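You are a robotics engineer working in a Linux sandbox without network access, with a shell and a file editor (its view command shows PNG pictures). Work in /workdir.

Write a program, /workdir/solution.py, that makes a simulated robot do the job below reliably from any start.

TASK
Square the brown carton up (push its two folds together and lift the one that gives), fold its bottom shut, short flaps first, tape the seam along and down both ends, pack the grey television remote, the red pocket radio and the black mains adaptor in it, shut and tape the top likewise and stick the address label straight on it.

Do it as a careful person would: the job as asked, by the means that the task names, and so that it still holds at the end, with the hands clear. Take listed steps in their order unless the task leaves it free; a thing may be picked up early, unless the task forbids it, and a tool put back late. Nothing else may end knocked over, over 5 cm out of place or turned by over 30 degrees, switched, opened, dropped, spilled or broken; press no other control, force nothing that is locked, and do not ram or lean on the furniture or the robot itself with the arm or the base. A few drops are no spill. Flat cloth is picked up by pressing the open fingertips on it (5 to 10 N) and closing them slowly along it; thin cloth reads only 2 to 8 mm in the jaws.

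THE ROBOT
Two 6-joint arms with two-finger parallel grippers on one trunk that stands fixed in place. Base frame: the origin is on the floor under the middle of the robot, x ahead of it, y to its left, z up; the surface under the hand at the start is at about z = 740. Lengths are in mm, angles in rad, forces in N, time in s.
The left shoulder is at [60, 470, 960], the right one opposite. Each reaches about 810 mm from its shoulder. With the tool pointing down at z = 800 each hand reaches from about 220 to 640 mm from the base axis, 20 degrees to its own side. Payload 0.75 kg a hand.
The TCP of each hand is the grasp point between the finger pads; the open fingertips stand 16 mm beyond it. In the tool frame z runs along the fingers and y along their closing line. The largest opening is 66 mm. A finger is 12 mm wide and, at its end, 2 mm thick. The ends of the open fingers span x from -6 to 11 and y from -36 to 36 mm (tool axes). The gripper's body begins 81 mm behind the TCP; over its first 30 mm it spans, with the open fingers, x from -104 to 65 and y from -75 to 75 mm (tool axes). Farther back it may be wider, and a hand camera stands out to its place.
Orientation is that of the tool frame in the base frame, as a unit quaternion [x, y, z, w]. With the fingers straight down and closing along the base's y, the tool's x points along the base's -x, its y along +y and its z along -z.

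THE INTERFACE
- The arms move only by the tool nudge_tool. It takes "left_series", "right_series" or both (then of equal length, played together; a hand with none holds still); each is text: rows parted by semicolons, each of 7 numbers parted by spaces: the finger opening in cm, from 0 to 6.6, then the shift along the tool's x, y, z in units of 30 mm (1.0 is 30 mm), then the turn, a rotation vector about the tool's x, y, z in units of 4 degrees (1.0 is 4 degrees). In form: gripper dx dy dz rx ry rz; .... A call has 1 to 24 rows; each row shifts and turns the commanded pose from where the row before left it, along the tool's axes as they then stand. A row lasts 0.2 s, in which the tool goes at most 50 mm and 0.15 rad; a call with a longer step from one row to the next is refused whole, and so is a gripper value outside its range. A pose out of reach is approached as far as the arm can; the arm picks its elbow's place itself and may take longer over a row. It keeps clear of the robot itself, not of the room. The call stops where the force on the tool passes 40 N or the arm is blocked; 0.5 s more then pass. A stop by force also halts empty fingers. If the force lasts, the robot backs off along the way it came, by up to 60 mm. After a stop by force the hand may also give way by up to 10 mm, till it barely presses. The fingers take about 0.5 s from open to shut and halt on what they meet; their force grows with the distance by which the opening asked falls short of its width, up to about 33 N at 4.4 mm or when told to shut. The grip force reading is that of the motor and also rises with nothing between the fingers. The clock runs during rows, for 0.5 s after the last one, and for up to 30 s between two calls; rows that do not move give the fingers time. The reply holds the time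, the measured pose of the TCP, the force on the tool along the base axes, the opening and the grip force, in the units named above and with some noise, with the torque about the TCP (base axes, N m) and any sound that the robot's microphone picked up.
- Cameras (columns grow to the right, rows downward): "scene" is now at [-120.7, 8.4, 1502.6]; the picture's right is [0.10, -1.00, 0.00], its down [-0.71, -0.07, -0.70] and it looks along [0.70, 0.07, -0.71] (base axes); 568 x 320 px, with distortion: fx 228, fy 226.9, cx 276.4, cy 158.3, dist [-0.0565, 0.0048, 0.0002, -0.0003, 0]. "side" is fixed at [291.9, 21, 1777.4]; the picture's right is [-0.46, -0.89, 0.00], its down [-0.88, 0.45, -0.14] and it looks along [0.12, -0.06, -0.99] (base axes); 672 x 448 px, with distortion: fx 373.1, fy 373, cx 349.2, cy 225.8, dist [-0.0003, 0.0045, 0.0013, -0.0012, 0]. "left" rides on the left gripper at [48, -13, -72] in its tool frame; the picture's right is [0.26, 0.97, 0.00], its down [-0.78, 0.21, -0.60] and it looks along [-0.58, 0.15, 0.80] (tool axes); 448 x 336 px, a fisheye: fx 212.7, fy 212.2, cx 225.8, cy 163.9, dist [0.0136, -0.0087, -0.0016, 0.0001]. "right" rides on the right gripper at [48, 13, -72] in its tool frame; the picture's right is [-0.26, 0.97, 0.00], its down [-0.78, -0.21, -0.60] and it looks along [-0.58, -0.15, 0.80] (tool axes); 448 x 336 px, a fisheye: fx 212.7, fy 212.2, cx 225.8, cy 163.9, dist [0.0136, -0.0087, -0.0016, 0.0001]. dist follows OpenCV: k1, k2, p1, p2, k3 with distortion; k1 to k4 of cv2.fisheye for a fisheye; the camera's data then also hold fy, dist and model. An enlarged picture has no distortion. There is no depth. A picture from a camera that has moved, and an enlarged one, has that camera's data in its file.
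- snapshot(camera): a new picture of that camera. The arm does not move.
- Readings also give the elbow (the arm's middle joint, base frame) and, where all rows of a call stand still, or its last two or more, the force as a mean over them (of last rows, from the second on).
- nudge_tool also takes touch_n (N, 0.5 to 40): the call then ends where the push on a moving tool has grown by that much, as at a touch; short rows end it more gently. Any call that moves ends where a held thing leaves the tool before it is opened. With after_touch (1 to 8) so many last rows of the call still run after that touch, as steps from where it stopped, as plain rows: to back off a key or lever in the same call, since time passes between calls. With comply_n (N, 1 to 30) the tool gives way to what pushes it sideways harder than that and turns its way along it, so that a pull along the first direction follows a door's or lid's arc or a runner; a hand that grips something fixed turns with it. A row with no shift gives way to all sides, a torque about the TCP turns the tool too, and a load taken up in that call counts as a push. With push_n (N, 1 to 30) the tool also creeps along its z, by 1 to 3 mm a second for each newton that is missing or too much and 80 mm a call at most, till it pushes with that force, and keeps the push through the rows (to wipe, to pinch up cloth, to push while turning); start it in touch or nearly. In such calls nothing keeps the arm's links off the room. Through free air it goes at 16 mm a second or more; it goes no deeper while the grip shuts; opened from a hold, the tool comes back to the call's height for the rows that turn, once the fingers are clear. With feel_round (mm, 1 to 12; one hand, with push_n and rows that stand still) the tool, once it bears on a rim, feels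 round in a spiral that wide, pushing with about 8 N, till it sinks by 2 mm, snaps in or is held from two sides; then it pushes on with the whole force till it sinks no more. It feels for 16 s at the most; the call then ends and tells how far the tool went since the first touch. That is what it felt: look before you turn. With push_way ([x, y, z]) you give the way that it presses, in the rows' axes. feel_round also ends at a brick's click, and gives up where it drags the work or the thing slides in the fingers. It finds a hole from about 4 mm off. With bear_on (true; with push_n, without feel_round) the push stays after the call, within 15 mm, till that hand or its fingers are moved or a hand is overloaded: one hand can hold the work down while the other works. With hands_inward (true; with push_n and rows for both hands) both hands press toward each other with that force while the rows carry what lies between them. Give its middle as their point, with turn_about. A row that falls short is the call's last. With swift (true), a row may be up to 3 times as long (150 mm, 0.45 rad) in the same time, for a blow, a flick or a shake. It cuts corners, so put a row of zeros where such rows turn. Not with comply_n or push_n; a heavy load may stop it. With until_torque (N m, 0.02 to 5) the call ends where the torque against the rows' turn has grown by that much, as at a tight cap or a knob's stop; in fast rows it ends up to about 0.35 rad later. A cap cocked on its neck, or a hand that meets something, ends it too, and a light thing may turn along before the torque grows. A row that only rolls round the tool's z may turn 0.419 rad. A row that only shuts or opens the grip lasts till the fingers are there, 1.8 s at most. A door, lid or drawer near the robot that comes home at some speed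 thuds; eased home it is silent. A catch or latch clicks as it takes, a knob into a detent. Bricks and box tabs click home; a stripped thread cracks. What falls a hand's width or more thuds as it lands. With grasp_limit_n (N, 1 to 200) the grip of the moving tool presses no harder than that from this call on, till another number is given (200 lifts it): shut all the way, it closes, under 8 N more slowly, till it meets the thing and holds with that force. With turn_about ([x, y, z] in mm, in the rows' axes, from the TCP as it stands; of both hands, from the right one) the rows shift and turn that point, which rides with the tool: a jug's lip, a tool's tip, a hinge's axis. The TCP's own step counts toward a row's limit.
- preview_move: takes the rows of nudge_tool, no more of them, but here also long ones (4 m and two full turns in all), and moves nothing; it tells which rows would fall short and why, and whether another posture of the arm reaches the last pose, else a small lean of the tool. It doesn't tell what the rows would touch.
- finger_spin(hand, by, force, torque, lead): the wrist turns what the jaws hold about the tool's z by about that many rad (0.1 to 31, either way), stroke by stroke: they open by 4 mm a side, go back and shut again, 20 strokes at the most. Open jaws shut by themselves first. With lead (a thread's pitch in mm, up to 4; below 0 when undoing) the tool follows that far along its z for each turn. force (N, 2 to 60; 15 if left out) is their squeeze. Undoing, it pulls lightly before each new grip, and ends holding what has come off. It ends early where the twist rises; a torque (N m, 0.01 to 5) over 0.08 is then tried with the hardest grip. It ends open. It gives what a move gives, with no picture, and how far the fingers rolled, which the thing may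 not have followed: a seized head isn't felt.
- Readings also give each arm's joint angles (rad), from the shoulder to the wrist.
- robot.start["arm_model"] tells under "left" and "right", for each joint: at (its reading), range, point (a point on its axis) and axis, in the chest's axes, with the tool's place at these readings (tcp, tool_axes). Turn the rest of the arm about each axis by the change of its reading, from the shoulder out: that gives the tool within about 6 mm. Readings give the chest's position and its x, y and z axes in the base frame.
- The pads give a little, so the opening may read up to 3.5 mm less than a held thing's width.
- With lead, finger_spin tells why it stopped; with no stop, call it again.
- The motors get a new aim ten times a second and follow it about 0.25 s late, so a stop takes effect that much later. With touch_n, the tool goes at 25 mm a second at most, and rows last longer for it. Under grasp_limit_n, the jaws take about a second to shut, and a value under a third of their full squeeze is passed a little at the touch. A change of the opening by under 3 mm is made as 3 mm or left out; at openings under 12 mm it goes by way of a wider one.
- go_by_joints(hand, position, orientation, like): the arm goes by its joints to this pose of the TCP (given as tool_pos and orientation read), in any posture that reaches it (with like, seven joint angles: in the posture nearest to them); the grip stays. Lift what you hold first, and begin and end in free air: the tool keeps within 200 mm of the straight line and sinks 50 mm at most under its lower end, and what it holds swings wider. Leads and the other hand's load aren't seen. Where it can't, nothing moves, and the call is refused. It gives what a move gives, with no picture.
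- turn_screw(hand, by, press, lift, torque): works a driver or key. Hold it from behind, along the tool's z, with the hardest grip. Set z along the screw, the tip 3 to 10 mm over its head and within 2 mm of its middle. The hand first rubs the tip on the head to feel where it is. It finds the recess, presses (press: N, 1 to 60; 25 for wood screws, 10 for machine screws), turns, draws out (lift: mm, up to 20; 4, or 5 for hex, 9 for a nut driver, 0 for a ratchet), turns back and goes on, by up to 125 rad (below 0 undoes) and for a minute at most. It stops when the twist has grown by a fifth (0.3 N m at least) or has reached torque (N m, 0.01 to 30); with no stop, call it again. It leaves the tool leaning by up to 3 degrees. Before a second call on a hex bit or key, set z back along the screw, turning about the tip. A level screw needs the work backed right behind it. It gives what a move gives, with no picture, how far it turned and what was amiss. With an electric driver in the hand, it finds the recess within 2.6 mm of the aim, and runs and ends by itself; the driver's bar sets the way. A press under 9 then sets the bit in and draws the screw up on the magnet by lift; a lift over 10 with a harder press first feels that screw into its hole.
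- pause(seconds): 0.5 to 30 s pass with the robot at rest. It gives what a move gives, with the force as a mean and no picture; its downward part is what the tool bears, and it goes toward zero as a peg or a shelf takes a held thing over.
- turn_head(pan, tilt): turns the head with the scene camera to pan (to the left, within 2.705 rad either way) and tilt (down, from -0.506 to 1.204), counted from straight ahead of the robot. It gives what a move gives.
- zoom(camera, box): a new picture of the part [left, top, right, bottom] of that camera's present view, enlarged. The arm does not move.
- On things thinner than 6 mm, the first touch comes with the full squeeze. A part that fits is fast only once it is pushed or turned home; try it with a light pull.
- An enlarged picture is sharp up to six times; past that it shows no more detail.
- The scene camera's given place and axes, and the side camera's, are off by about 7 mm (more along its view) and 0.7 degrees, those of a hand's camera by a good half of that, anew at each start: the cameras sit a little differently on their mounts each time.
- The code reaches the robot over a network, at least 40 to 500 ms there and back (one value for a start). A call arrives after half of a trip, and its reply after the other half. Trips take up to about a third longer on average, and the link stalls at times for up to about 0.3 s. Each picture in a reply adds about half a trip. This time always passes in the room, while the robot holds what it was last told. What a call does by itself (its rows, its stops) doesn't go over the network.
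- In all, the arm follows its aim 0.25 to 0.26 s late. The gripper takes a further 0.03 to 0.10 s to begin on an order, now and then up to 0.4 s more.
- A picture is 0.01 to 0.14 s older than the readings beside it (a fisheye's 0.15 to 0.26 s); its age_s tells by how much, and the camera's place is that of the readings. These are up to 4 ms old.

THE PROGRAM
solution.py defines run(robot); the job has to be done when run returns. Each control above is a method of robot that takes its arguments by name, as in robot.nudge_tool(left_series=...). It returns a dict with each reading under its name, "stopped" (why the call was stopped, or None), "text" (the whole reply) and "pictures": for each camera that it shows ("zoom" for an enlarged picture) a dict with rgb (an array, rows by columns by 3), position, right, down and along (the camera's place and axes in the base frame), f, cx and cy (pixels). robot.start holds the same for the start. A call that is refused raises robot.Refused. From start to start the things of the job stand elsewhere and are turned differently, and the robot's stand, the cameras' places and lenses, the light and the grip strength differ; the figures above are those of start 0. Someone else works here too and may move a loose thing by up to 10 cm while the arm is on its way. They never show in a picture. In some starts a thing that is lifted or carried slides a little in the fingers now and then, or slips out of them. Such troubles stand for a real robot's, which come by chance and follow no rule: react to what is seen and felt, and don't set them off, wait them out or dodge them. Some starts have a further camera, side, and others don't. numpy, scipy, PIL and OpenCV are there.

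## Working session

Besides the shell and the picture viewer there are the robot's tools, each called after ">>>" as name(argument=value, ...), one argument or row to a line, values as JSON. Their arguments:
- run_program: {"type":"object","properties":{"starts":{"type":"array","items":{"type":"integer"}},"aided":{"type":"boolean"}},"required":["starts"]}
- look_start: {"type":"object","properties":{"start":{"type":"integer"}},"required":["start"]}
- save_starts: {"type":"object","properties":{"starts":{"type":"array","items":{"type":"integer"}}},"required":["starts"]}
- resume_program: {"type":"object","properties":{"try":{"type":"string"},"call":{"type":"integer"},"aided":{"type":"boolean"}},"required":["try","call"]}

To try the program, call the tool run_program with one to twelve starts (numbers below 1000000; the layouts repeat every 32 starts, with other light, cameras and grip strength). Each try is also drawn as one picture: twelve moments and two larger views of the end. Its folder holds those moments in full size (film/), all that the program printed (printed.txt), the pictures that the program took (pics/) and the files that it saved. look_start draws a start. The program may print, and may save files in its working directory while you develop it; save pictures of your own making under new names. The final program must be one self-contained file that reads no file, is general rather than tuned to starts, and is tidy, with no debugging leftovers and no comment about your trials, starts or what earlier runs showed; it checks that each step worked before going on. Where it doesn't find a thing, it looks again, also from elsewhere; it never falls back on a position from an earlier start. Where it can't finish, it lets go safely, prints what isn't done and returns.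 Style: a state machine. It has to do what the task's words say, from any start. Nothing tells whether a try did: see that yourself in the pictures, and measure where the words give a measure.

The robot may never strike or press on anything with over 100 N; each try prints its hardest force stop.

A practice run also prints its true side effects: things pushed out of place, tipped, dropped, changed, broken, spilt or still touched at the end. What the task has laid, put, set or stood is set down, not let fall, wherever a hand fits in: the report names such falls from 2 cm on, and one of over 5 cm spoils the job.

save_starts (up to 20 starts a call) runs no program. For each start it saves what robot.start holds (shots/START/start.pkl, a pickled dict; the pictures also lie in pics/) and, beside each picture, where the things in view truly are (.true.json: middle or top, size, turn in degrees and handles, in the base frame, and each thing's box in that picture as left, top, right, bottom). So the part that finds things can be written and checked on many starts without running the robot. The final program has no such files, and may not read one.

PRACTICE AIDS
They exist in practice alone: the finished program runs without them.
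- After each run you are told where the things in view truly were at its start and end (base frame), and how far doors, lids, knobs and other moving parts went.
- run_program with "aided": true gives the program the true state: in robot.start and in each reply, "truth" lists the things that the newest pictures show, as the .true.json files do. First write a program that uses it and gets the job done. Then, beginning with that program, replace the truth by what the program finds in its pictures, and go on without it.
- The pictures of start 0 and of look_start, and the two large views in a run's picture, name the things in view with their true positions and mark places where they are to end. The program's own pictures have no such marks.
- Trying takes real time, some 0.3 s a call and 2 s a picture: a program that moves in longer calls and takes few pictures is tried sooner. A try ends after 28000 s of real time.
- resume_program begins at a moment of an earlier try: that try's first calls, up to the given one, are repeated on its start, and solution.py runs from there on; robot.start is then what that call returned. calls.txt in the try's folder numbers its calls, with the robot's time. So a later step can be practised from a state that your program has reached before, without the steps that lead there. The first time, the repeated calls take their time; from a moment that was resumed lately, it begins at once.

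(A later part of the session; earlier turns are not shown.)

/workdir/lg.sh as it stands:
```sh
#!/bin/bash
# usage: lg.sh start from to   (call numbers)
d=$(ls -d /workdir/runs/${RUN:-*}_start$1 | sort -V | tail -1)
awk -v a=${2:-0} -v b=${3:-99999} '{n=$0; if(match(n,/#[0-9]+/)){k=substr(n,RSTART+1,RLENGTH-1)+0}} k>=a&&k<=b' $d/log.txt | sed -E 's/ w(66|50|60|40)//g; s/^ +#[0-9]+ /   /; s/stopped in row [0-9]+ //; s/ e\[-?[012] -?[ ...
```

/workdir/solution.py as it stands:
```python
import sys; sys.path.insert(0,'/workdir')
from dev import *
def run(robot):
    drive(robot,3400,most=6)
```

```bash
cd /workdir && cat dev.py build.py stub.sh st.sh; ls runs | tail -30; ls runs/080_start98 runs/080_start98/film; df -h . | tail -1
```

```text
"""Dev harness: loads src/*.py into one namespace, adds logging, truth and stage snapshots."""
import os,re,sys,glob,pickle,threading,time,traceback,types
_m=types.ModuleType('job'); sys.modules['job']=_m; NS=_m.__dict__
for f in sorted(glob.glob('/workdir/src/*.py')): exec(compile(open(f).read(),f,'exec'),NS)
globals().update({k:v for k,v in NS.items() if not k.startswith('__')})
import util
def f0(v): return '['+' '.join('%.0f'%x for x in np.ravel(v))+']'
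def f1(v): return '['+' '.join('%.1f'%x for x in np.ravel(v))+']'
def f2(v): return '['+' '.join('%.2f'%x for x in np.ravel(v))+']'
def watchdog(limit):
    def kill(): time.sleep(limit); print('WATCHDOG',flush=True); os._exit(3)
    threading.Thread(target=kill,daemon=True).start()
class Spy:
    """Wraps the robot: counts calls, keeps the truth, logs."""
    def __init__(s,robot,limit):
        watchdog(limit); s.r=robot; s.start=robot.start; s.Refused=robot.Refused; s.n=0; s.out=open('log.txt','w'); s.truth={}; s.t=robot.start.get('time_s',0)
        s.no=int(re.search(r'start(\d+)',os.getcwd()).group(1)); s.take(robot.start); s.cams={}; s.job=None; s.watch={}; s.last=''
    def log(s,*a): print(*a,file=s.out,flush=True)
    def take(s,r):
        s.t=r.get('time_s',s.t)
        for t in r.get('truth') or []: s.truth[t['name'].replace('brown carton ','')]=dict(t,t=s.t)
        return r
    def __getattr__(s,name):
        def f(**k):
            s.n+=1; r=s.take(getattr(s.r,name)(**k))
            e=[l for l in r['text'].split('\n') if l.startswith('heard')]
            if r.get('stopped'): e.append('STOP '+str(r['stopped'])[:90])
            if e: s.log('     #%d '%s.n+' / '.join(e)[:200])
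            return r
        return f
    def rep(s,tag,hands=('left','right'),box=True):
        a=s.job.arms; t='#%d %s'%(s.n,tag)
        for h in hands:
            p,R=a.pose(h); c,C=a.target(h); tip=p+16*R[:,2]
            G_=GUNS[-1] if GUNS and s.job.state=='tape' else Gun(a,s.job.box)
            if s.job.state=='tape' and h=='right': tip=G_.lid.local(G_.roller())
            g=s.truth.get('red tape gun')
            if s.job.state in('take_gun','tape','return_gun') and h=='right' and g and g['t']==s.t and a.width(h)<35:
                G=R@G_.hold().T; c0=np.array(g['centre'],float); d=G.T@(np.array(g['handles'][0])-c0); an=wrap(azimuth(d)-azimuth([-93,-17]))
                bn=np.degrees(np.arctan2(d[2]-1,np.hypot(d[0],d[1]))); N=c0+G@rot(Z,an)@rot(Y,bn)@[140,-51,1]; B=true_place(s.truth,'box')[1]
                t+=' gun%s a%.0f b%.0f T%.2f d%.0f'%(f0(B.local(N)-[0,0,s.job.box.origin[2]+3.5-TABLE] if s.job.state=='tape' else G.T@(N-G_.roller())),an,bn,np.array(a.reply['right_wrist_torque'])@R[:,2],G_.twist)
            t+=' |%s%s e%s F%s w%.0f'%(h[0].upper(),f0(tip),f0(p-c),f0(a.reply[h+'_ft_force']),a.width(h))
        b=s.box() if box else ''
        s.log(t+(b if b!=s.last else '')); s.last=b
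    def dump(s):
        cams={k:dict(v,rgb=np.zeros(v['rgb'].shape[:2]+(0,))) for k,v in s.cams.items()}
        j=s.job; d=dict(arms={k:v for k,v in j.arms.__dict__.items() if k!='robot'},job={k:v for k,v in j.__dict__.items() if k not in('arms','eyes','put_back')},
            eyes={k:v for k,v in j.eyes.__dict__.items() if k not in('arms','S','v')},n=s.n,t=s.t,truth=s.truth,cams=cams)
        d['arms']['reply']={k:v for k,v in j.arms.reply.items() if k!='pictures'}
        pickle.dump(d,open('/workdir/state/%s_%d.pkl'%(os.path.basename(os.getcwd()),s.n),'wb'))
    def box(s):
        T=s.truth; t=' ||'; new=lambda n:n in T and T[n]['t']==s.t
        if new('inside'): t+=' in%s y%.0f'%(f0(T['inside']['top']),wrap(T['inside']['yaw'],180))
        elif new('brown carton'): c=T['brown carton']; t+=' C%s y%.0f'%(f0(c['centre']),c['yaw'])
        if new('brown carton') and T['brown carton']['tilt']!=90: t+=' t%s'%T['brown carton']['tilt']
        for n in ('left wall','right wall','back wall'):
            if new(n): t+=' sq%.0f'%(T[n]['now'] if n[0]!='b' else 180-T[n]['now']); break
        for n in sorted(T):
            if 'flap' in n and 'brown' not in n and new(n) and abs(T[n]['now'])>1.5 and abs(T[n]['now']-90)>1.5: t+=' %s%.0f'%(''.join(w[0] for w in n.split()[:2]),T[n]['now'])
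        if 'label' in s.job.state and new('address label'): c=T['address label']; t+=' L%s y%.0f t%s'%(f0(s.job.box.local(np.array(c['centre']))),wrap(c['yaw']+90-s.job.box.yaw),c.get('tilt'))
        if s.job.state=='pack':
            for k,n in NAMES.items():
                if new(n) and T[n]['centre']!=s.__dict__.get(k): t+=' %s%s y%.0f'%(k[:3],f0(T[n]['centre']),wrap(T[n]['yaw']+90,180)); s.__dict__[k]=T[n]['centre']
        return t
    def look(s,P,size,cam='side'):
        try:
            if cam not in s.cams: s.cams[cam]=s.snapshot(camera=cam)['pictures'][cam]
        except s.Refused: return s.look(P,size,'scene')
        p=s.cams[cam]; uv=util.project(p,P)[0]; hw=size/2*p['f']/((np.asarray(P)-p['position'])@p['along'])
        H,W=p['rgb'].shape[:2]; hw=min(hw,W/2); hh=hw*H/W
        u=np.clip(uv[0],hw,W-hw); v=np.clip(uv[1],hh,H-hh)
        s.zoom(camera=cam,box=[max(0,int(u-hw)),max(0,int(v-hh)),min(W,int(u+hw)),min(H,int(v+hh))])
_play=Arms.play
GUNS=[]; _gi=Gun.__init__
def gi(s,*a):
    _gi(s,*a)
    if sys._getframe(1).f_code.co_name=='tape': GUNS.append(s)
Gun.__init__=gi
def play(self,paths,*a,**k):
    r=_play(self,paths,*a,**k); S=self.robot
    fr=[f for f in traceback.extract_stack() if f.filename.endswith('job.py')]
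    fr=[f for f in fr if f.name not in('creep','roll','bear')] or fr
    tag='%s:%d'%(fr[-1].name,fr[-1].lineno) if fr else '?'
    S.rep(tag,list(paths))
    w=S.watch.get(S.job.state)
    if w: S.look(self.tip(list(paths)[-1]) if len(w)>2 else S.job.site.at(up=100),*w[:2])
    return r
Arms.play=play
NAMES={'remote':'grey television remote','radio':'red pocket radio','adaptor':'black mains adaptor'}
RealEyes=Eyes
def keep(S,kind,views,**k):
    for v in views: v.slopes={}; v.shades={}
    os.makedirs('data',exist_ok=True)
    pickle.dump(dict(kind=kind,views=[{a:b for a,b in v.__dict__.items()} for v in views],truth=S.truth,t=S.t,state=S.job.state,upright=S.job.upright,site=S.job.site and (S.job.site.origin,S.job.site.yaw),
        poses={h:S.job.arms.pose(h) for h in HANDS},gauge=np.zeros(3) if S.job.eyes.gauge is None else S.job.eyes.gauge,start=S.no,**k),open('data/%03d_%s.pkl'%(S.n,kind),'wb'))
def data(pattern):
    for f in sorted(glob.glob('/workdir/runs/%s.pkl'%pattern)):
        d=pickle.load(open(f,'rb')); vs=[]
        for a in d['views']: v=View.__new__(View); v.__dict__.update(a); v.shades={}; vs.append(v)
        d['views']=vs; d['file']=f[14:]; yield d
def true_place(T,k):
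    if k in ITEMS: t=T[NAMES[k]]; return t,Place(at_height(t['centre'],TABLE),wrap(t['yaw']+90,180))
    if k=='label': t=T['address label']; return t,Place(at_height(t['centre'],815),t['yaw']+90)
    if k=='gun': t=T['red tape gun']; return t,Place(at_height(np.array(t['centre'])+rot(Z,t['yaw'])@[30,8,1],770),t['yaw'])
    c=T['inside']; y=c['yaw']+90
    if k=='flat carton': return c,Place(at_height(np.array(c['top'])+40*heading(y)-76.5*heading(y+90),TABLE),y)
    if k=='opened carton': return c,Place(at_height(np.array(c['top'])+40*heading(y),TABLE),y)
    return c,Place(at_height(c['top'],TABLE),wrap(c['yaw'],180))
class TrueEyes(RealEyes):
    """The real eyes, with a log and a store of their pictures."""
    def __init__(s,arms): RealEyes.__init__(s,arms); s.S=arms.robot; s.v=[]; s.gauge=None
    def snapshot(s,c): v=RealEyes.snapshot(s,c); s.v.append(v); return v
    def look(s,*a): v=RealEyes.look(s,*a); s.v.append(v); return v
    def calibrate(s): RealEyes.calibrate(s); s.v=[]; s.S.log('offsets',f1(s.errors['left'][6:]/DEG),f1(s.errors['right'][6:]/DEG))
    def flush(s,kind,p=None):
        if s.v: keep(s.S,kind.replace(' ','-'),s.v,place=p and p.__dict__,box=s.S.job.box and s.S.job.box.__dict__,flaps=s.S.job.flaps)
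        s.v=[]
    def note(s,name,f,*a,**k):
        s.flush('misc'); p=None
        try: p=f(s,*a,**k); return p
        finally:
            n=len(s.v); s.flush(name,p); t='  #%d see %s (%d)'%(s.S.n,name,n)
            if p:
                t+=' %s y%.0f s%.2f'%(f0(p.origin[:2]),p.yaw,p.score)+(' '+f0(p.flaps) if hasattr(p,'flaps') else '')+(' lean%d'%p.lean if hasattr(p,'lean') else '')
                try:
                    c,T=true_place(s.S.truth,name)
                    if s.gauge is None: s.gauge=p.origin-T.origin; t+=' gauge'+f0(s.gauge)
                    t+=' err%s %.1f'%(f0((p.origin-T.origin-s.gauge)[:2]),wrap(p.yaw-T.yaw,180))+('' if c['t']>s.S.t-4 else ' old')
                except KeyError: pass
            s.S.log(t)
    def search(s,name,*a,**k): return s.note(name,RealEyes.search,name,*a,**k)
    def confirm(s,name,hand): return s.note(name,RealEyes.confirm,name,hand)
def peek(j,hand,target,pos,zoom=None):
    a=j.arms; sg=1 if hand=='right' else -1; L=unit([-.58,-.15*sg,.8]); c=np.array([48,13*sg,-72.]); d=unit(np.array(target,float)-pos); best=None
    R0=Rotation.align_vectors([d],[L])[0].as_matrix()
    for r in range(0,360,15):
        R=rot(d,r)@R0; p=pos-R@c
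        for q in postures(hand,p,R,10):
            sc=abs(q-a.aim[hand]).sum()+3*R[2,2]
            if p[2]>860 and (best is None or sc<best[0]): best=(sc,p,R)
    a.fly({hand:(best[1]+60*Z,best[2])}); a.go(hand,best[1:]); a.grip(hand,66)
    p=a.call('snapshot',camera=hand)['pictures'][hand]
    if zoom: a.call('zoom',camera=hand,box=[int(226-zoom),int(164-zoom*.75),int(226+zoom),int(164+zoom*.75)])
    a.shift(hand,60*Z); a.park(hand)
def drive(robot,limit=1200,until=(),watch={},true=True,state=None,end=None,most=99):
    S=Spy(robot,limit); S.watch=watch
    if true: NS['Eyes']=TrueEyes
    j=S.job=Job(S)
    if robot.start.get('time_s',0)>0:
        for f in sorted(glob.glob('/workdir/state/*_start%d_*.pkl'%S.no),reverse=True):
            d=pickle.load(open(f,'rb'))
            if abs(d.get('t',d['arms']['reply']['time_s'])-robot.start['time_s'])<2.5 and ('left_joint angles' not in robot.start or np.allclose(d['arms']['reply']['right_joint angles']+d['arms']['reply']['left_joint angles'],robot.start['right_joint angles']+robot.start['left_joint angles'],atol=.01)): break
        else: raise SystemExit('no state %s %s'%(robot.start['time_s'],list(robot.start)))
        S.log('resumed',f)
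        j.arms.__dict__.update(d['arms']); j.__dict__.update(d['job']); j.eyes.__dict__.update(d['eyes']); j.put_back=j.return_gun; S.n=d['n']; S.truth=d['truth']; S.cams=d['cams']; S.t=j.arms.reply['time_s']
    if state: j.state=state
    NS['print']=lambda *a:S.log('  #%d >>'%S.n,*a)
    try:
        for _ in range(100):
            S.dump(); S.log('== %s call %d t %.0f'%(j.state,S.n,S.t))
            if j.state=='done' or j.state in until: break
            was=j.state; j.step(); j.eyes.flush('after-'+was)
            if sum(v for k,v in j.setbacks.items() if k!='slides')>most: S.log('too many setbacks'); break
        if end: end(S,j)
    except Exception: S.log(''.join(l for l in traceback.format_exc().split('\n') if 'e_job' in l or not l.startswith(' '))[-500:])
    return S,j
"""Concatenates src/*.py into solution.py."""
import glob
open('/workdir/solution.py','w').write(''.join(open(f).read() for f in sorted(glob.glob('/workdir/src/*.py'))))
#!/bin/bash
# usage: stub.sh "args of drive"
printf "import sys; sys.path.insert(0,'/workdir')\nfrom dev import *\ndef run(robot):\n    drive(robot,%s)\n" "$1" > /workdir/solution.py
#!/bin/bash
# usage: st.sh RUN start from to  -> compact log
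RUN=$1 W=${W:-170} bash lg.sh $2 $3 $4 | sed -E 's/ F\[[^]]*\]//g; s/(crease_short|fold_long|tape_far_end|tape_near_end|tape_seam|turn_over|take_gun)://; s/the force on the tool passed its limit at/force/; s/\(the readings.*//; s/: the held thing left.*/ left/'
073_start38
074_start59
075_start38
076_start59
077_start38
078_start64
078_start65
078_start66
078_start67
078_start69
078_start70
078_start71
078_start73
078_start74
078_start78
078_start80
078_start85
079_start70
080_start101
080_start102
080_start105
080_start106
080_start110
080_start111
080_start112
080_start117
080_start119
080_start96
080_start98
080_start99
runs/080_start98:
calls.txt
data
film
film.png
log.txt
pics
printed.txt
solution.py

runs/080_start98/film:
00_0s.png
01_39s.png
02_75s.png
03_129s.png
04_213s.png
05_320s.png
06_447s.png
07_613s.png
08_876s.png
09_1030s.png
10_1204s.png
11_1385s.png
/dev/vda        252G  5.9G   76G   8% /
```

```bash
cd /workdir && cat lg.sh; W=200 ./st.sh 080 98 345 535
```

```text
#!/bin/bash
# usage: lg.sh start from to   (call numbers)
d=$(ls -d /workdir/runs/${RUN:-*}_start$1 | sort -V | tail -1)
awk -v a=${2:-0} -v b=${3:-99999} '{n=$0; if(match(n,/#[0-9]+/)){k=substr(n,RSTART+1,RLENGTH-1)+0}} k>=a&&k<=b' $d/log.txt | sed -E 's/ w(66|50|60|40)//g; s/^ +#[0-9]+ /   /; s/stopped in row [0-9]+ //; s/ e\[-?[012] -?[012] -?[012]\]//g' | cut -c1-${W:-190}
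#345 shift_item:671 |L[327 19 748] e[2 -4 -1] || in[348 -185 748] y-11 sq92 ft-13
#346 shift_item:672 |L[324 24 878] || in[348 -185 748] y-11 sq92 bt-28 ft-13
#347 shift_item:673 |L[329 402 1055] || in[348 -185 748] y-11 sq92 bt-28
== pack call 347 t 586
   see open carton (1) [349 -180] y-11 s0.68 [-4 4 -14 -27] err[2 -2] 0.4
   see radio (1) [326 20] y180 s0.91 err[-0 -3] 0.3
#350 pick:632 |R[316 -32 947] e[-1 -3 2] || in[348 -185 748] y-11 sq92 bt-28 ft-13
#351 pick:633 |R[324 18 860] e[-1 -3 -0] || in[348 -185 748] y-11 sq92 ft-13
#352 pick:634 |R[324 19 860]
   see radio (1) [328 21] y0 s0.83 err[2 -3] 0.0
#354 pick:635 |R[325 20 782] e[-3 -1 -3]
#355 pick:636 |R[332 21 786] e[4 -0 1]
#356 pick:636 |R[327 19 782] e[-1 -2 -3]
#357 pick:637 |R[326 20 748]
#358 pick:640 |R[327 21 748] w56 || in[348 -185 748] y-11 sq92 ft-13 rad[328 17 754] y-1
#359 pick:652 |R[327 21 778] e[-1 0 -7] w56 || in[348 -185 748] y-11 sq92 ft-13 rad[328 16 784] y-1
#360 pick:655 |R[316 -28 938] e[-3 0 -7] w56 || in[348 -185 748] y-11 sq92 bt-28 ft-13 rad[315 -33 943] y0
#361 stow:683 |R[347 -188 945] w56 || in[348 -185 748] y-11 sq92 bt-28 ft-13 rad[342 -194 950] y79
#362 stow:685 |R[348 -192 812] w56 || in[348 -185 748] y-11 sq92 bt-28 ft-13 rad[343 -198 817] y79
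#363 stow:686 |R[348 -191 786] w56 || in[348 -185 748] y-11 sq92 bt-28 ft-13 rad[344 -197 791] y79
#364 stow:688 |R[348 -191 786] || in[348 -185 748] y-11 sq92 bt-28 ft-13 rad[343 -197 789] y79
#365 stow:689 |R[346 -185 947] || in[348 -185 748] y-11 sq92 bt-28 ft-13
#366 stow:690 |R[346 -185 948]
   >> stowed radio [34. 63. 30.] -56 0.57
#368 stow:693 |R[329 -536 1054] || in[348 -185 748] y-11 sq92 bt-28
== pack call 368 t 619
   see open carton (1) [348 -179] y-10 s0.66 [-2 3 -14 -28] err[0 -2] 0.7
   see radio (3) [367 -198] y79 s0.77 err[25 -9] -0.4
== fold_short call 372 t 619
   see open carton (1) [350 -180] y-10 s0.66 [-4 4 -14 -27] err[3 -3] 0.6
#374 293 |R[243 -156 929] e[0 -3 -2] || in[348 -185 748] y-11 sq92 bt-28 ft-13
#375 294 |R[241 -150 886]
#376 295 |R[241 -150 885] e[0 3 0] w2
#377 296 |R[265 -158 881] w2 || in[351 -187 748] y-9 t89 sq92 bt-28 ft-13 lt23
#378 297 |R[287 -160 865] e[3 0 1] w2 || in[352 -184 748] y-9 sq92 bt-28 ft-13 lt50
#379 299 |R[287 -158 865] e[3 2 1] w17 || in[352 -184 748] y-9 sq92 bt-28 ft-13 lt44
#380 300 |R[288 -161 852] e[-3 1 2] w17 || in[352 -184 748] y-9 sq92 bt-28 ft-13 lt53
#381 299 |R[287 -160 852] e[-4 1 2] w34 || in[352 -184 748] y-9 sq92 bt-28 ft-13 lt43
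#382 300 |R[303 -163 838] w34 || in[352 -184 748] y-9 sq92 bt-28 ft-13 lt70
#383 299 |R[303 -164 839] w45 || in[352 -184 748] y-9 sq92 bt-28 ft-13 lt66
#384 300 |R[308 -165 836] w46 || in[352 -184 748] y-9 sq92 bt-28 ft-13 lt80
#385 301 |R[309 -165 824] w46 || in[352 -184 748] y-9 sq92 bt-28 ft-13 lt96
#386 302 |R[256 -155 911] w52 || in[349 -184 748] y-8 sq92 bt-28 ft-13 lt48
#387 303 |R[254 -154 844] e[1 1 3] w52 || in[349 -184 748] y-8 sq92 bt-28 ft-13 lt70
#388 304 |R[251 -154 807] w52 || in[349 -184 748] y-8 sq92 bt-28 ft-13 lt121
   STOP (right hand) left
#390 305 |R[249 -153 806] e[-3 1 -1] w18 || in[349 -185 748] y-9 sq92 bt-28 ft-13 lt144
#392 307 |R[249 -154 806] e[-3 0 -1] w44 || in[349 -185 748] y-9 sq92 bt-28 ft-13 lt127
#393 308 |R[256 -155 934] e[-1 0 3] w44 || in[349 -185 748] y-8 sq92 bt-28 ft-13 lt87
#394 fold_short:251 |R[325 -540 1054] e[-4 -2 -1] || in[349 -185 748] y-8 sq92 bt-28 lt87
   see open carton (1) [348 -177] y-8 s0.72 [90 4 -11 -29] err[-1 1] 0.1
   see open carton (1) [349 -179] y-8 s0.69 [92 4 -14 -28] err[1 -1] -0.3
#398 293 |R[461 -178 932] || in[349 -185 748] y-8 sq92 bt-28 ft-13 lt87
#399 294 |R[461 -177 884]
#400 295 |R[462 -177 882] e[-0 1 -3] w2 || in[348 -185 748] y-8 sq92 bt-28 ft-13 lt87 rt2
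#401 296 |R[439 -179 880] e[-0 -4 -0] w2 || in[345 -188 748] y-9 t91 sq92 bt-28 ft-13 lt87 rt23
#402 297 |R[418 -171 864] w3 || in[345 -186 748] y-9 sq92 bt-28 ft-13 lt87 rt49
#403 299 |R[418 -170 865] w17 || in[344 -186 748] y-9 sq92 bt-28 ft-13 lt87 rt44
#404 300 |R[414 -170 852] w17 || in[344 -186 748] y-9 sq92 bt-28 ft-13 lt87 rt55
#405 299 |R[414 -169 853] w34 || in[344 -186 748] y-9 sq92 bt-28 ft-13 lt87 rt45
#406 300 |R[401 -169 844] e[0 0 5] w34 || in[344 -186 748] y-9 sq92 bt-28 ft-13 lt87 rt63
#407 299 |R[400 -169 843] e[-1 1 4] w45 || in[344 -186 748] y-9 sq92 bt-28 ft-13 lt87 rt61
#408 300 |R[396 -169 836] w45 || in[344 -186 748] y-9 sq92 bt-28 ft-13 lt87 rt80
#409 301 |R[394 -169 824] w45 || in[344 -186 748] y-9 sq92 bt-28 ft-13 lt87 rt98
#410 302 |R[450 -176 914] e[-1 1 3] w52 || in[346 -187 748] y-9 sq92 bt-28 ft-13 lt87 rt49
#411 303 |R[451 -176 844] e[1 1 3] w52 || in[346 -187 748] y-9 sq92 bt-28 ft-13 lt87 rt70
#412 304 |R[454 -177 811] e[2 1 4] w52 || in[346 -187 748] y-9 sq92 bt-28 ft-13 lt87 rt119
   STOP (right hand) left
#414 305 |R[456 -178 809] e[4 -1 2] w17 || in[347 -189 748] y-9 sq92 bt-28 ft-13 lt87 rt143
#416 307 |R[453 -179 809] w44 || in[345 -190 748] y-9 sq92 bt-28 ft-13 lt87 rt125
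#417 308 |R[448 -177 939] e[1 -0 8] w44 || in[345 -190 748] y-9 sq92 bt-28 ft-13 lt87 rt87
#418 fold_short:251 |R[329 -539 1057] e[-1 -0 3] || in[345 -190 748] y-9 sq92 bt-28 lt87 rt87
   see open carton (1) [344 -184] y-9 s0.76 [90 84 -14 -27] err[-0 -1] -0.0
== fold_long call 420 t 754
#421 338 |L[373 -26 932] e[-1 -1 6] |R[321 -326 925] || in[345 -190 748] y-9 sq92 bt-28 ft-13 lt87 rt87
#422 339 |L[373 -42 880] e[2 -0 5] |R[321 -309 875] e[-3 -0 -0]
#423 341 |L[368 -65 886] |R[332 -288 886] e[4 -3 0] || in[345 -189 748] y-9 sq92 bt-17 ft-13 lt87 rt86
#424 341 |L[365 -82 889] |R[330 -267 889] || in[345 -184 748] y-10 sq92 bt-3 lt87 rt86
#425 341 |L[365 -100 888] e[4 3 -0] |R[332 -246 889] || in[347 -190 748] y-10 sq92 bt21 ft10 lt88 rt87
#426 341 |L[361 -120 883] e[3 1 3] w59 |R[337 -230 880] || in[347 -192 748] y-9 sq92 bt38 ft28 lt88 rt88
#427 341 |L[359 -135 870] e[3 0 4] w59 |R[340 -216 868] || in[347 -192 748] y-9 sq92 bt54 ft49
#428 341 |L[357 -147 850] w59 |R[341 -205 849] || in[347 -192 748] y-9 sq92 bt75 ft75
#429 342 |L[355 -149 850] e[1 -3 3] w59 |R[342 -201 836] || in[347 -192 748] y-9 sq92 bt88 ft77
#430 343 |L[273 -169 842] e[-1 4 -6] w61 || in[345 -192 748] y-8 sq92 bt88 ft85
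#431 344 |L[269 -174 842] e[-5 -2 1] || in[345 -192 748] y-8 sq92 ft86
#432 345 |L[267 -172 837] e[-2 2 -5] || in[345 -192 748] y-8 sq92 bt88
#433 347 |R[335 -244 891] e[0 -1 -4] || in[345 -192 748] y-8 sq92 bt50
#434 348 |R[328 -539 1054]
== take_gun call 434 t 778
#436 find_box:237 |R[396 -384 1016]
#437 find_box:237 |R[397 -384 1016]
#439 find_box:237 |R[328 -540 1053]
   see shut carton (2) [348 -187] y-9 s0.41 err[4 -3] -0.8
   see gun (1) [444 -472] y12 s0.90 err[10 3] 0.9 old
#441 369 |R[354 -516 838]
#442 370 |R[354 -517 808] || in[345 -191 748] y-8 sq92 bt50
#443 371 |R[354 -516 807]
   see gun (1) [447 -474] y12 s0.82 err[13 1] 1.0
#445 375 |R[357 -517 777]
#446 376 |R[357 -519 749]
#447 377 gun[-16 -8 2] a-2 b-0 T-0.02 d0 |R[359 -520 748] w22
#448 380 gun[-7 -8 -3] a-0 b2 T0.13 d0 |R[441 -419 964] e[0 2 -4] w22
#449 381 gun[-7 -7 -1] a0 b2 T0.13 d0 |R[441 -422 1181] e[0 -1 -7] w22
== tape call 449 t 806
#450 tape:394 gun[152 3 82] a0 b2 T0.01 d0 |R[153 -1 75] e[1 2 -5] w22
   >> roller [2. 8. 0.] 0.86
#452 tape:394 gun[149 -7 78] a-0 b-0 T0.08 d0 |R[151 -1 69] e[3 2 -13] w22
   >> roller [4. 1. 0.] 0.85
#454 413 gun[145 -9 -31] a-0 b-1 T0.08 d0 |R[146 -3 -39] e[1 0 -5] w22
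#455 414 gun[136 -4 -41] a0 b-0 T0.08 d0 |R[135 1 -49] w22
#456 415 gun[122 -3 -47] a-0 b-1 T0.01 d0 |R[124 1 -56] e[-1 2 -9] w22
#457 415 gun[122 -6 -46] a-0 b-1 T-0.21 d0 |R[124 0 -55] e[-0 -1 -6] w22
#458 418 gun[125 -5 -47] a1 b-1 T-0.28 d0 |R[124 0 -55] e[1 -1 -6] w22
   heard: rip
#459 418 gun[123 -5 -46] a-2 b-1 T-0.82 d5 |R[132 -0 -55] e[1 -2 -4] w22
#460 418 gun[122 -3 -45] a-3 b0 T-0.89 d8 |R[131 -0 -54] e[1 -3 -4] w23
#461 418 gun[124 -4 -47] a-2 b-0 T-0.90 d9 |R[133 -1 -54] e[2 -2 -4] w23
#462 418 gun[123 -4 -46] a-3 b-0 T-0.95 d11 |R[134 -1 -54] e[2 -3 -4] w23
   heard: rip
#463 418 gun[123 -0 -35] a-3 b0 T-0.88 d11 |R[134 -1 -43] e[2 -3 -5] w23 || in[345 -191 748] y-9 sq92 bt50
#464 418 gun[123 -1 -36] a-3 b0 T-1.06 d13 |R[135 -2 -44] e[2 -4 -6] w24
#465 418 gun[123 -1 -25] a-3 b0 T-0.94 d13 |R[134 -3 -33] e[2 -5 -6] w24
   heard: rip
#466 418 gun[123 0 -13] a-3 b1 T-0.95 d13 |R[134 -3 -21] e[2 -5 -6] w24
#467 420 gun[115 6 28] a1 b2 T0.03 d0 |R[115 -1 24] e[-1 0 -8] w22
   >> roller [10. 10.  0.] 0.82
#469 426 gun[102 -5 27] a1 b-1 T-0.08 d0 |R[101 -3 25] e[-2 -1 -3] w22 || in[345 -191 748] y-9 sq92 bt47
#470 427 gun[102 -6 7] a1 b-1 T0.18 d0 |R[101 -1 4] w22
#471 427 gun[98 -7 6] a0 b-2 T0.49 d0 |R[100 -1 3] e[0 -4 6] w22
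#472 429 gun[49 -6 8] a-1 b-2 T0.44 d0 |R[54 0 1] e[1 -2 4] w22
#473 430 gun[43 -5 7] a-1 b-2 T-0.08 d0 |R[49 -0 3] e[6 -7 9] w22 || in[345 -191 748] y-9 sq92 bt46
#474 432 |L[270 -174 885] || in[344 -189 748] y-9 sq92 bt46
#475 433 |L[386 -133 860] e[5 1 7] w20
#476 434 |L[380 -134 840] w20
#477 435 |L[379 -134 838] w20
   heard: snap
#478 436 gun[-7 -3 7] a1 b-3 T-0.05 d0 |R[-8 9 4] e[3 -2 7] w22 || in[343 -189 748] y-9 sq92 bt37
#479 437 gun[-48 -2 7] a1 b-3 T-0.26 d0 |R[-48 8 3] e[1 -3 5] w22
#480 438 gun[-90 -3 8] a1 b-4 T-0.32 d0 |R[-91 8 4] e[3 -2 4] w22 || in[343 -189 748] y-9 sq92 bt38
#481 439 gun[-134 -4 -6] a1 b-3 T0.37 d0 |R[-135 2 -11] e[2 -3 -1] w22 || in[343 -189 748] y-9 sq92 bt39
#482 443 gun[-132 3 -5] a0 b-3 T0.36 d0 |R[-131 11 -8] w22
#483 445 gun[-131 3 -11] a-1 b-3 T0.60 d0 |R[-126 13 -9] e[-4 2 -1] w22
#484 445 gun[-130 0 -12] a-0 b-4 T0.91 d-5 |R[-130 14 -13] e[-3 3 -1] w23
#485 445 gun[-130 1 -11] a0 b-4 T0.98 d-6 |R[-130 14 -13] e[-4 3 -1] w23
#486 445 gun[-130 2 -24] a0 b-4 T0.88 d-6 |R[-130 14 -24] e[-4 2 2] w23 || in[343 -188 748] y-9 sq92 bt39
#487 445 gun[-130 1 -24] a1 b-4 T1.05 d-8 |R[-131 14 -26] e[-4 3 2] w23
#488 445 gun[-129 3 -37] a1 b-4 T0.92 d-8 |R[-133 16 -41] e[-6 3 2] w23
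#489 445 gun[-129 3 -38] a2 b-4 T1.08 d-10 |R[-133 17 -42] e[-5 4 2] w23
#490 445 gun[-129 1 -42] a1 b-6 T0.46 d-10 |R[-130 22 -45] e[-7 4 9] w24 || in[345 -188 748] y-9 sq92 bt39
#491 445 gun[-129 -0 -42] a6 b-7 T0.95 d-15 |R[-142 22 -57] e[-7 5 8] w24 || in[346 -188 748] y-9 sq92 bt39
   heard: rip
#492 448 gun[-129 2 -55] a4 b-4 T0.90 d-15 |R[-139 14 -64] e[-4 4 -1] w24
   heard: snap
#493 448 gun[-132 -1 -56] a4 b-4 T0.99 d-15 |R[-141 13 -63] e[-4 4 -2] w24
#494 452 gun[-144 2 -55] a-1 b-3 T0.05 d0 |R[-137 13 -52] e[7 4 -0] w22
#495 453 gun[-156 -3 45] a-2 b-3 T0.25 d0 |R[-147 7 48] e[5 2 -5] w22
== return_gun call 495 t 862
#496 rise:80 |L[379 -134 907] e[-1 -0 -3] w20 || in[346 -185 748] y-8 sq92 bt39 ft53 lt88
#497 return_gun:461 |L[330 403 1058] e[1 2 4] w65
#499 rise:80 gun[-3 -8 -20] a-1 b6 T0.23 d0 |R[114 -139 1090] e[7 1 -7] w22
#500 return_gun:465 gun[-2 -13 -20] a-1 b6 T0.09 d0 |R[453 -414 1110] e[12 7 -18] w22 || in[424 -257 748] y39 sq92 bt41 ft53 lt88
#501 return_gun:466 gun[-2 -11 -17] a-1 b6 T-0.11 d0 |R[448 -413 966] e[7 9 -16] w22 || in[424 -256 748] y39 sq92 bt41 ft53 lt88
#502 return_gun:467 gun[-2 -9 -17] a-0 b6 T0.08 d0 |R[439 -421 966] w22
#503 return_gun:468 gun[-11 -7 12] a-1 b-3 T0.03 d0 |R[347 -527 752] e[-9 -4 3] w22 || in[417 -246 748] y32 sq92 bt50 ft53
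#504 return_gun:470 |R[346 -528 750] e[-10 -5 2]
#505 return_gun:471 |R[359 -518 828] e[3 5 -10]
#506 return_gun:472 |R[342 -532 1043] e[14 7 -11]
== check_tape call 506 t 886
#508 find_box:237 |R[409 -382 1003] e[8 6 -12]
#509 find_box:237 |R[409 -382 1004] e[8 6 -12]
#511 find_box:237 |R[339 -534 1044] e[11 5 -10]
#513 find_box:237 |R[409 -383 1004] e[7 5 -12]
#514 find_box:237 |R[409 -382 1005] e[8 6 -11]
#516 find_box:237 |R[338 -533 1045] e[10 6 -10]
#519 find_box:237 |R[409 -490 1003] e[10 5 -13]
#520 find_box:237 |R[409 -490 1003] e[10 5 -13]
#523 find_box:237 |R[340 -533 1045] e[12 6 -10]
#524 find_box:237 |R[235 -306 1009] e[8 1 -5]
#525 find_box:237 |R[234 -305 1009] e[8 1 -5]
#527 find_box:237 |R[339 -532 1046] e[11 7 -9]
   see shut carton (7) [390 -151] y-27 s0.47 err[-26 88] -59.1
#529 check_tape:478 |R[588 -302 995] e[6 11 -19]
#530 check_tape:478 |R[589 -302 995] e[7 11 -19]
#532 check_tape:478 |R[338 -535 1045] e[10 4 -10]
   >> covered 0.0 0.0 1.0
== fold_long call 532 t 947
#534 338 |L[466 -9 924] w59 |R[326 -276 916] e[3 4 -9]
#535 339 |L[458 -25 874] w59 |R[332 -261 868] e[0 3 -8]
```

View /workdir/runs/080_start98/film.png

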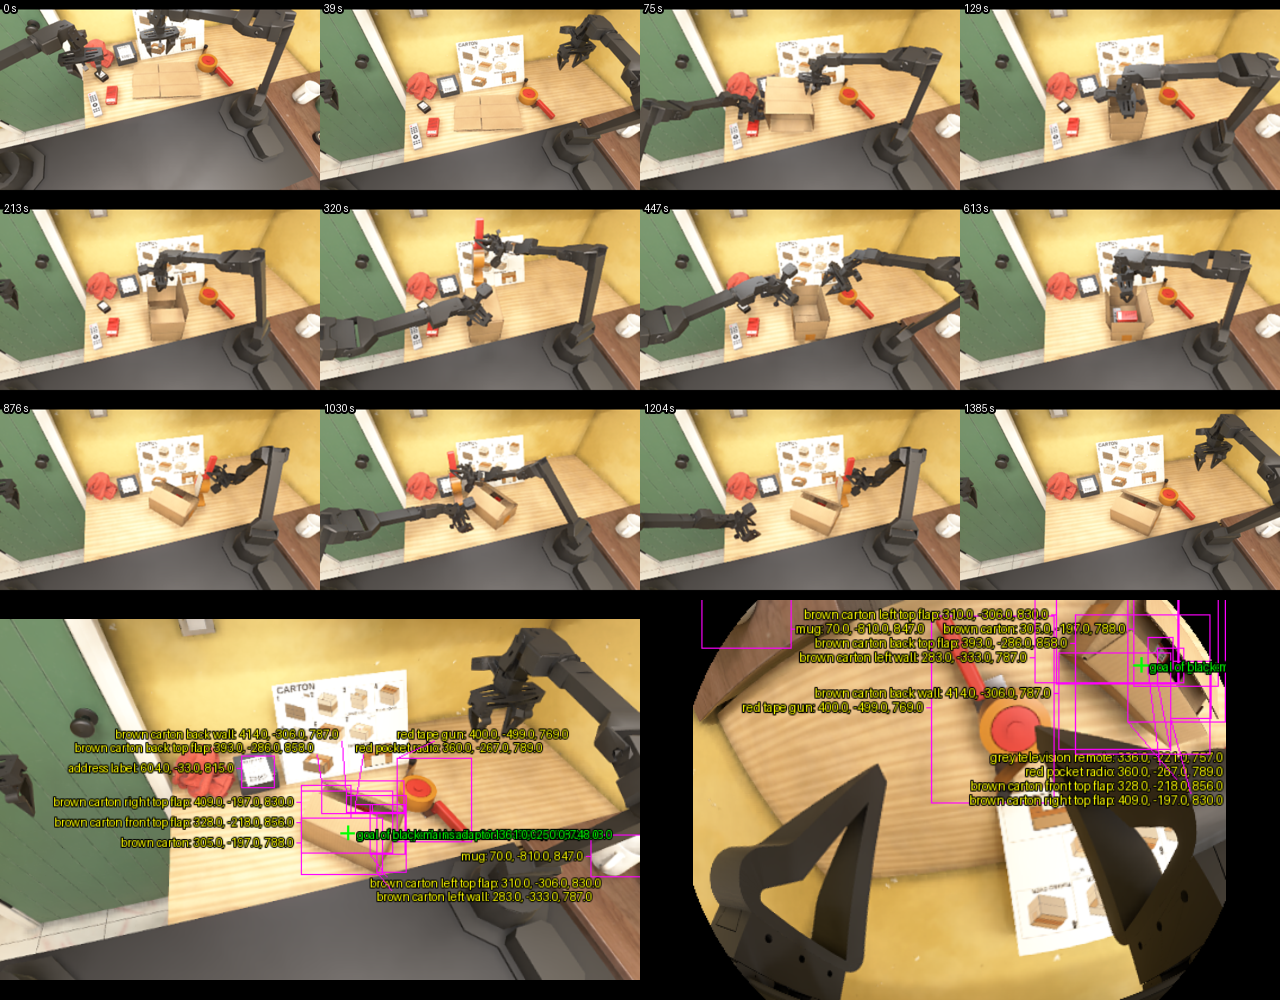

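```bash
cd /workdir && W=190 ./st.sh 080 117 420 575 | grep -v 'find_box:237'
```

```text
#421 307 |R[479 -217 807] w44 || in[379 -213 748] y-12 sq88 bt-12 ft-13 lt87 rt131
#422 308 |R[473 -216 931] w44 || in[379 -213 748] y-12 sq88 bt-12 ft-13 lt87 rt87
#423 fold_short:251 |R[329 -540 1057] || in[379 -213 748] y-12 sq88 bt-12 lt87 rt87
   see open carton (1) [375 -211] y-12 s0.77 [88 84 -10 -14] err[1 2] -0.3
== fold_long call 424 t 812
#425 338 |L[413 -54 925] |R[343 -353 928] e[-1 -1 3] || in[379 -213 748] y-12 sq88 bt-12 ft-13 lt87 rt87
#426 339 |L[410 -71 875] |R[347 -335 878] e[-1 -0 3]
#427 341 |L[404 -95 886] |R[352 -311 884]
#428 341 |L[403 -111 891] |R[357 -296 890] || in[379 -212 748] y-12 sq88 ft-5 lt87 rt87
#429 341 |L[399 -130 889] |R[360 -274 889] || in[379 -212 748] y-12 sq88 bt20 ft14 lt87 rt88
#430 341 |L[395 -148 882] |R[365 -258 880] || in[379 -212 748] y-12 sq88 bt37 ft34 lt88 rt88
#431 341 |L[392 -163 869] e[2 1 3] |R[369 -243 865] || in[379 -212 748] y-12 sq88 bt57 ft56
#432 341 |L[389 -175 852] e[2 -1 3] |R[372 -233 850] w49 || in[379 -212 748] y-12 sq88 bt76 ft80
#433 342 |L[387 -176 848] |R[371 -228 837] w49 || in[378 -211 748] y-12 sq88 ft84
#434 343 |L[308 -193 847] e[2 3 -1] || in[378 -211 748] y-12 sq88 ft85
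#435 344 |L[297 -201 843] e[-9 -5 2] || in[378 -211 748] y-12 sq88
#436 345 |L[294 -201 841] e[-3 0 -2]
#437 347 |R[360 -270 895] || in[378 -211 748] y-12 sq88 bt51
#438 348 |R[329 -539 1057] e[-0 -1 3]
== take_gun call 438 t 836
   see shut carton (2) [376 -211] y-11 s0.44 err[4 -0] 0.6
   see gun (1) [495 -589] y2 s0.89 err[7 3] 0.4 old
#445 369 |R[399 -618 841]
#446 370 |R[399 -620 812] e[-1 -2 4]
#447 371 |R[399 -620 810]
   see gun (1) [497 -592] y2 s0.75 err[9 1] -0.2
#449 375 |R[400 -621 781]
#450 376 |R[398 -620 747] e[-3 -0 -1]
#451 377 gun[1 -6 4] a-1 b-1 T0.00 d0 |R[401 -620 746] w22
#452 380 gun[-0 5 -5] a-0 b2 T0.22 d0 |R[471 -432 963] e[-0 -0 -5] w22
#453 381 gun[-0 7 -7] a0 b3 T0.09 d0 |R[474 -433 1182] e[3 -2 -6] w22
== tape call 453 t 866
#454 tape:394 gun[156 6 74] a-0 b2 T0.05 d0 |R[151 -3 74] e[-0 1 -7] w22
   >> roller [1. 6. 0.] 0.85
#456 tape:394 gun[154 1 70] a-1 b1 T0.01 d0 |R[150 -2 70] e[1 2 -11] w22
   >> roller [0. 0. 0.] 0.84
#458 413 gun[150 -0 -39] a0 b1 T0.09 d0 |R[144 -2 -39] e[-1 1 -4] w22
#459 414 gun[142 3 -48] a0 b1 T0.13 d0 |R[136 -0 -48] w22
#460 415 gun[130 2 -54] a0 b1 T0.12 d0 |R[124 -0 -54] e[-0 1 -7] w22
#461 415 gun[129 2 -53] a0 b1 T-0.15 d0 |R[123 -1 -53] e[2 -2 -5] w22
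#462 415 gun[127 2 -53] a0 b1 T-0.23 d0 |R[122 -2 -53] e[2 -3 -5] w22
#463 418 gun[127 1 -52] a0 b1 T-0.21 d0 |R[124 -1 -52] e[1 -1 -3] w22
   heard: rip
#464 418 gun[128 4 -52] a-2 b1 T-0.91 d5 |R[133 -1 -54] e[2 -3 -3] w22
#465 418 gun[127 4 -52] a-3 b1 T-0.92 d6 |R[133 -2 -53] e[2 -3 -3] w22
#466 418 gun[127 3 -52] a-3 b1 T-0.97 d8 |R[134 -3 -53] e[2 -4 -2] w22
   heard: snap, rip
#467 418 gun[128 3 -41] a-3 b2 T-0.92 d8 |R[133 -3 -42] e[3 -4 -4] w22
#468 418 gun[128 3 -41] a-3 b1 T-1.00 d9 |R[135 -2 -43] e[3 -4 -5] w22
#469 418 gun[127 5 -30] a-3 b2 T-0.94 d9 |R[135 -2 -31] e[3 -3 -5] w22
   heard: rip
#470 418 gun[127 4 -19] a-3 b2 T-0.96 d9 |R[135 -2 -20] e[3 -3 -5] w22
#471 420 gun[125 5 23] a2 b1 T0.01 d0 |R[117 -0 27] e[1 1 -6] w22
   >> roller [7. 3. 0.] 0.81
#473 426 gun[110 -1 24] a1 b1 T-0.05 d0 |R[103 -2 28] w22 || in[378 -211 748] y-12 sq88 bt50
#474 427 gun[114 -1 5] a1 b0 T0.06 d0 |R[108 -2 8] e[3 -3 5] w22
#475 427 gun[115 1 6] a1 b0 T0.20 d0 |R[109 1 8] e[4 -5 13] w22
#476 427 gun[115 1 6] a0 b-0 T0.35 d0 |R[111 1 7] e[5 -8 20] w22 || in[377 -211 748] y-12 sq88 bt50
#477 427 gun[116 0 6] a0 b-1 T0.34 d0 |R[112 2 7] e[6 -9 24] w22
#478 427 gun[115 -1 6] a-0 b-1 T0.39 d0 |R[112 3 6] e[6 -9 28] w22
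#479 429 gun[114 -3 5] a7 b-1 T-0.72 d0 |R[88 3 12] e[10 -14 40] w23 || in[377 -211 748] y-12 sq88 bt50 lt96 rt92
#480 429 gun[112 -2 6] a6 b-2 T-0.62 d0 |R[87 4 11] e[9 -14 45] w23
#481 430 gun[111 -6 6] a9 b-2 T-1.02 d0 |R[77 2 10] e[13 -17 44] w24 || in[377 -211 748] y-12 sq88 bt50 lt100 rt94
#482 432 |L[296 -201 884] e[-1 0 -4] || in[377 -211 748] y-12 sq88 bt49 lt100 rt94
   STOP (left hand): force 40 N 
   heard: snap
#484 433 |L[383 -175 883] e[-27 -16 30] w22 || in[472 -203 750] y-24 sq87 bt55
#485 434 |L[445 -141 843] e[35 17 2] w20 || in[474 -207 748] y-23 sq87 bt51
#486 435 |L[453 -135 842] e[7 7 -1] w20
#487 436 gun[-47 19 14] a11 b14 T-0.89 d0 |R[14 8 -4] e[9 -7 20] w24
#488 437 gun[-153 -2 -18] a-2 b12 T0.71 d0 |R[-52 10 -17] e[1 -1 8] w22 || in[474 -207 748] y-23 sq87 bt41
#489 437 gun[-155 -6 -33] a-2 b11 T0.30 d0 |R[-55 8 -31] e[-0 -0 3] w22
#490 437 gun[-158 -4 -36] a-3 b12 T0.28 d0 |R[-55 8 -33] e[-0 0 3] w22
#491 438 gun[-199 -13 -36] a-2 b12 T0.34 d0 |R[-98 8 -33] e[3 0 2] w22
#492 438 gun[-200 -14 -40] a-2 b12 T0.25 d0 |R[-100 8 -38] e[1 -0 4] w22
#493 439 gun[-230 -22 -10] a-2 b12 T0.42 d0 |R[-133 6 -5] w22
#494 443 gun[-230 -19 -13] a-2 b11 T0.39 d0 |R[-132 10 -8] w22
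#495 445 gun[-221 -16 -12] a-2 b11 T0.35 d0 |R[-123 11 -8] w22
#496 445 gun[-210 -17 -4] a2 b11 T0.39 d-5 |R[-122 10 -10] w22
#497 445 gun[-198 -15 11] a8 b10 T0.42 d-10 |R[-122 11 -10] e[1 3 -1] w22
#498 445 gun[-188 -16 28] a12 b9 T0.39 d-15 |R[-122 12 -8] e[0 3 1] w22
#499 445 gun[-179 -20 43] a18 b8 T0.44 d-20 |R[-122 10 -8] w22
#500 445 gun[-172 -23 58] a23 b7 T0.47 d-25 |R[-122 10 -9] w22
#501 445 gun[-172 -23 46] a23 b7 T0.42 d-25 |R[-123 10 -23] w22
#502 445 gun[-172 -23 31] a23 b7 T0.47 d-25 |R[-123 10 -38] w22
#503 445 gun[-172 -23 21] a23 b7 T0.38 d-25 |R[-123 10 -48] e[-1 2 6] w22
#504 448 gun[-159 -20 14] a23 b7 T0.28 d-25 |R[-121 10 -47] e[1 2 7] w22
#505 448 gun[-154 -20 3] a22 b7 T0.25 d-25 |R[-122 11 -47] e[0 2 7] w22
#506 448 gun[-147 -18 -2] a23 b7 T0.22 d-25 |R[-122 11 -46] e[-0 2 8] w22
#507 448 gun[-143 -15 -10] a23 b8 T0.23 d-25 |R[-123 11 -46] e[0 3 8] w22
#508 452 gun[-235 -28 -43] a-2 b9 T0.18 d0 |R[-137 10 -41] e[1 2 9] w22
#509 453 gun[-242 -32 64] a-2 b10 T0.20 d0 |R[-144 5 66] e[-5 1 6] w22
== return_gun call 509 t 938
#510 rise:80 |L[454 -137 938] e[8 5 25] w20 || in[474 -207 748] y-23 sq87 bt41 ft54
#511 return_gun:461 |L[327 408 1057] e[-3 7 2]
#513 rise:80 gun[-3 -1 -54] a-2 b15 T0.16 d0 |R[180 -142 1105] e[-4 1 6] w22
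#514 return_gun:465 gun[-4 0 -48] a-1 b14 T0.10 d0 |R[470 -430 1138] e[-1 2 9] w22
#515 return_gun:466 gun[-3 1 -49] a-1 b14 T0.02 d0 |R[470 -431 994] e[-1 1 11] w22
#516 return_gun:467 gun[-3 -0 -46] a-2 b14 T0.02 d0 |R[471 -431 967] w22
#517 return_gun:468 gun[2 -4 4] a-1 b-1 T0.04 d0 |R[392 -620 752] e[2 3 3] w22 || in[474 -207 748] y-23 sq87 bt41
#518 return_gun:470 |R[393 -620 751] e[2 2 3]
#519 return_gun:471 |R[395 -621 849] e[4 1 11]
#520 return_gun:472 |R[328 -537 1066] e[-1 1 11]
== check_tape call 521 t 963
   see shut carton (2) [403 -185] y-20 s0.34 err[-65 22] 3.4
#529 check_tape:478 |R[616 -321 1014] || in[474 -207 748] y-23 sq87 bt41 ft54
#530 check_tape:478 |R[617 -320 1014]
#533 check_tape:478 |R[329 -540 1056] || in[474 -207 748] y-23 sq87 bt41
   >> covered 0.46153846153846156 0.0 1.0
== fold_long call 533 t 991
#535 338 |L[461 -34 925] |R[354 -321 924] || in[474 -207 748] y-23 sq87 bt41 ft54
#536 339 |L[455 -50 874] |R[360 -305 876]
#537 341 |L[449 -74 888] |R[369 -280 885]
#538 341 |L[441 -90 889] |R[375 -265 890]
#539 341 |L[436 -109 889] |R[382 -245 889]
#540 341 |L[429 -126 880] |R[388 -229 879]
#541 341 |L[426 -138 868] |R[394 -216 867] || in[474 -207 748] y-23 sq87 bt53 ft61
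#542 341 |L[423 -149 851] e[2 -0 3] |R[398 -207 850] || in[474 -207 748] y-23 sq87 bt75 ft81
#543 342 |L[422 -150 845] |R[398 -203 837] w49 || in[474 -207 748] y-23 sq87 ft86
#544 343 |L[332 -162 845] e[-5 -0 -2] || in[473 -205 748] y-22 sq87 ft54
#545 344 |L[337 -161 839] || in[473 -204 748] y-22 sq87 ft54
#546 345 |L[330 -146 800] e[-7 13 -39]
#547 347 |R[383 -241 895] || in[471 -207 748] y-21 sq87 bt53 ft53
#548 348 |R[329 -539 1054]
== take_gun call 548 t 1018
   see shut carton (2) [394 -180] y-21 s0.36 err[-71 27] -0.5
   see gun (1) [490 -587] y3 s0.89 err[7 3] -0.1 old
#555 369 |R[396 -618 839]
#556 370 |R[397 -618 809]
#557 371 |R[396 -618 807]
   see gun (1) [492 -589] y3 s0.75 err[8 1] -0.3
#559 375 |R[397 -619 777]
#560 376 |R[399 -620 749]
#561 377 gun[0 -3 -0] a-1 b-0 T-0.10 d0 |R[399 -620 749] w22
#562 380 gun[-2 5 -3] a-0 b1 T0.20 d0 |R[471 -420 960] e[0 1 -8] w22
#563 381 gun[-3 5 -1] a-0 b0 T0.11 d0 |R[474 -422 1180] e[3 -0 -8] w22
== tape call 563 t 1047
#564 tape:394 gun[76 -1 74] a-0 b1 T0.01 d0 |R[151 -2 72] e[0 2 -9] w22
   >> roller [3. 3. 0.] 0.89
#566 tape:394 gun[76 -4 70] a-0 b-0 T0.06 d0 |R[151 -1 68] e[2 3 -13] w22
   >> roller [4. 1. 0.] 0.9
   heard: rip
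#568 413 gun[26 -4 9] a-13 b-2 T1.42 d0 |R[143 4 -15] e[4 -5 17] w26 || in[471 -207 748] y-21 sq87
   heard: rip / STOP (right hand): the arm was blocked; the commanded pose is now the measured
   STOP (right hand): the arm was blocked; the commanded pose is now the measured
   >> tape: the arm was (right hand): the arm was blocked; the commanded pose is now the measured one
#571 set_down:64 gun[-8 2 11] a-19 b2 T0.41 d0 |R[120 0 -30] w28
#572 rise:80 |L[332 -146 877] e[3 -2 14]
#573 return_gun:461 |L[328 404 1057] e[-1 3 2]
   heard: rip
#575 rise:80 gun[47 -1 73] a-1 b1 T-0.00 d0 |R[121 -2 66] e[-4 2 -2] w22
```

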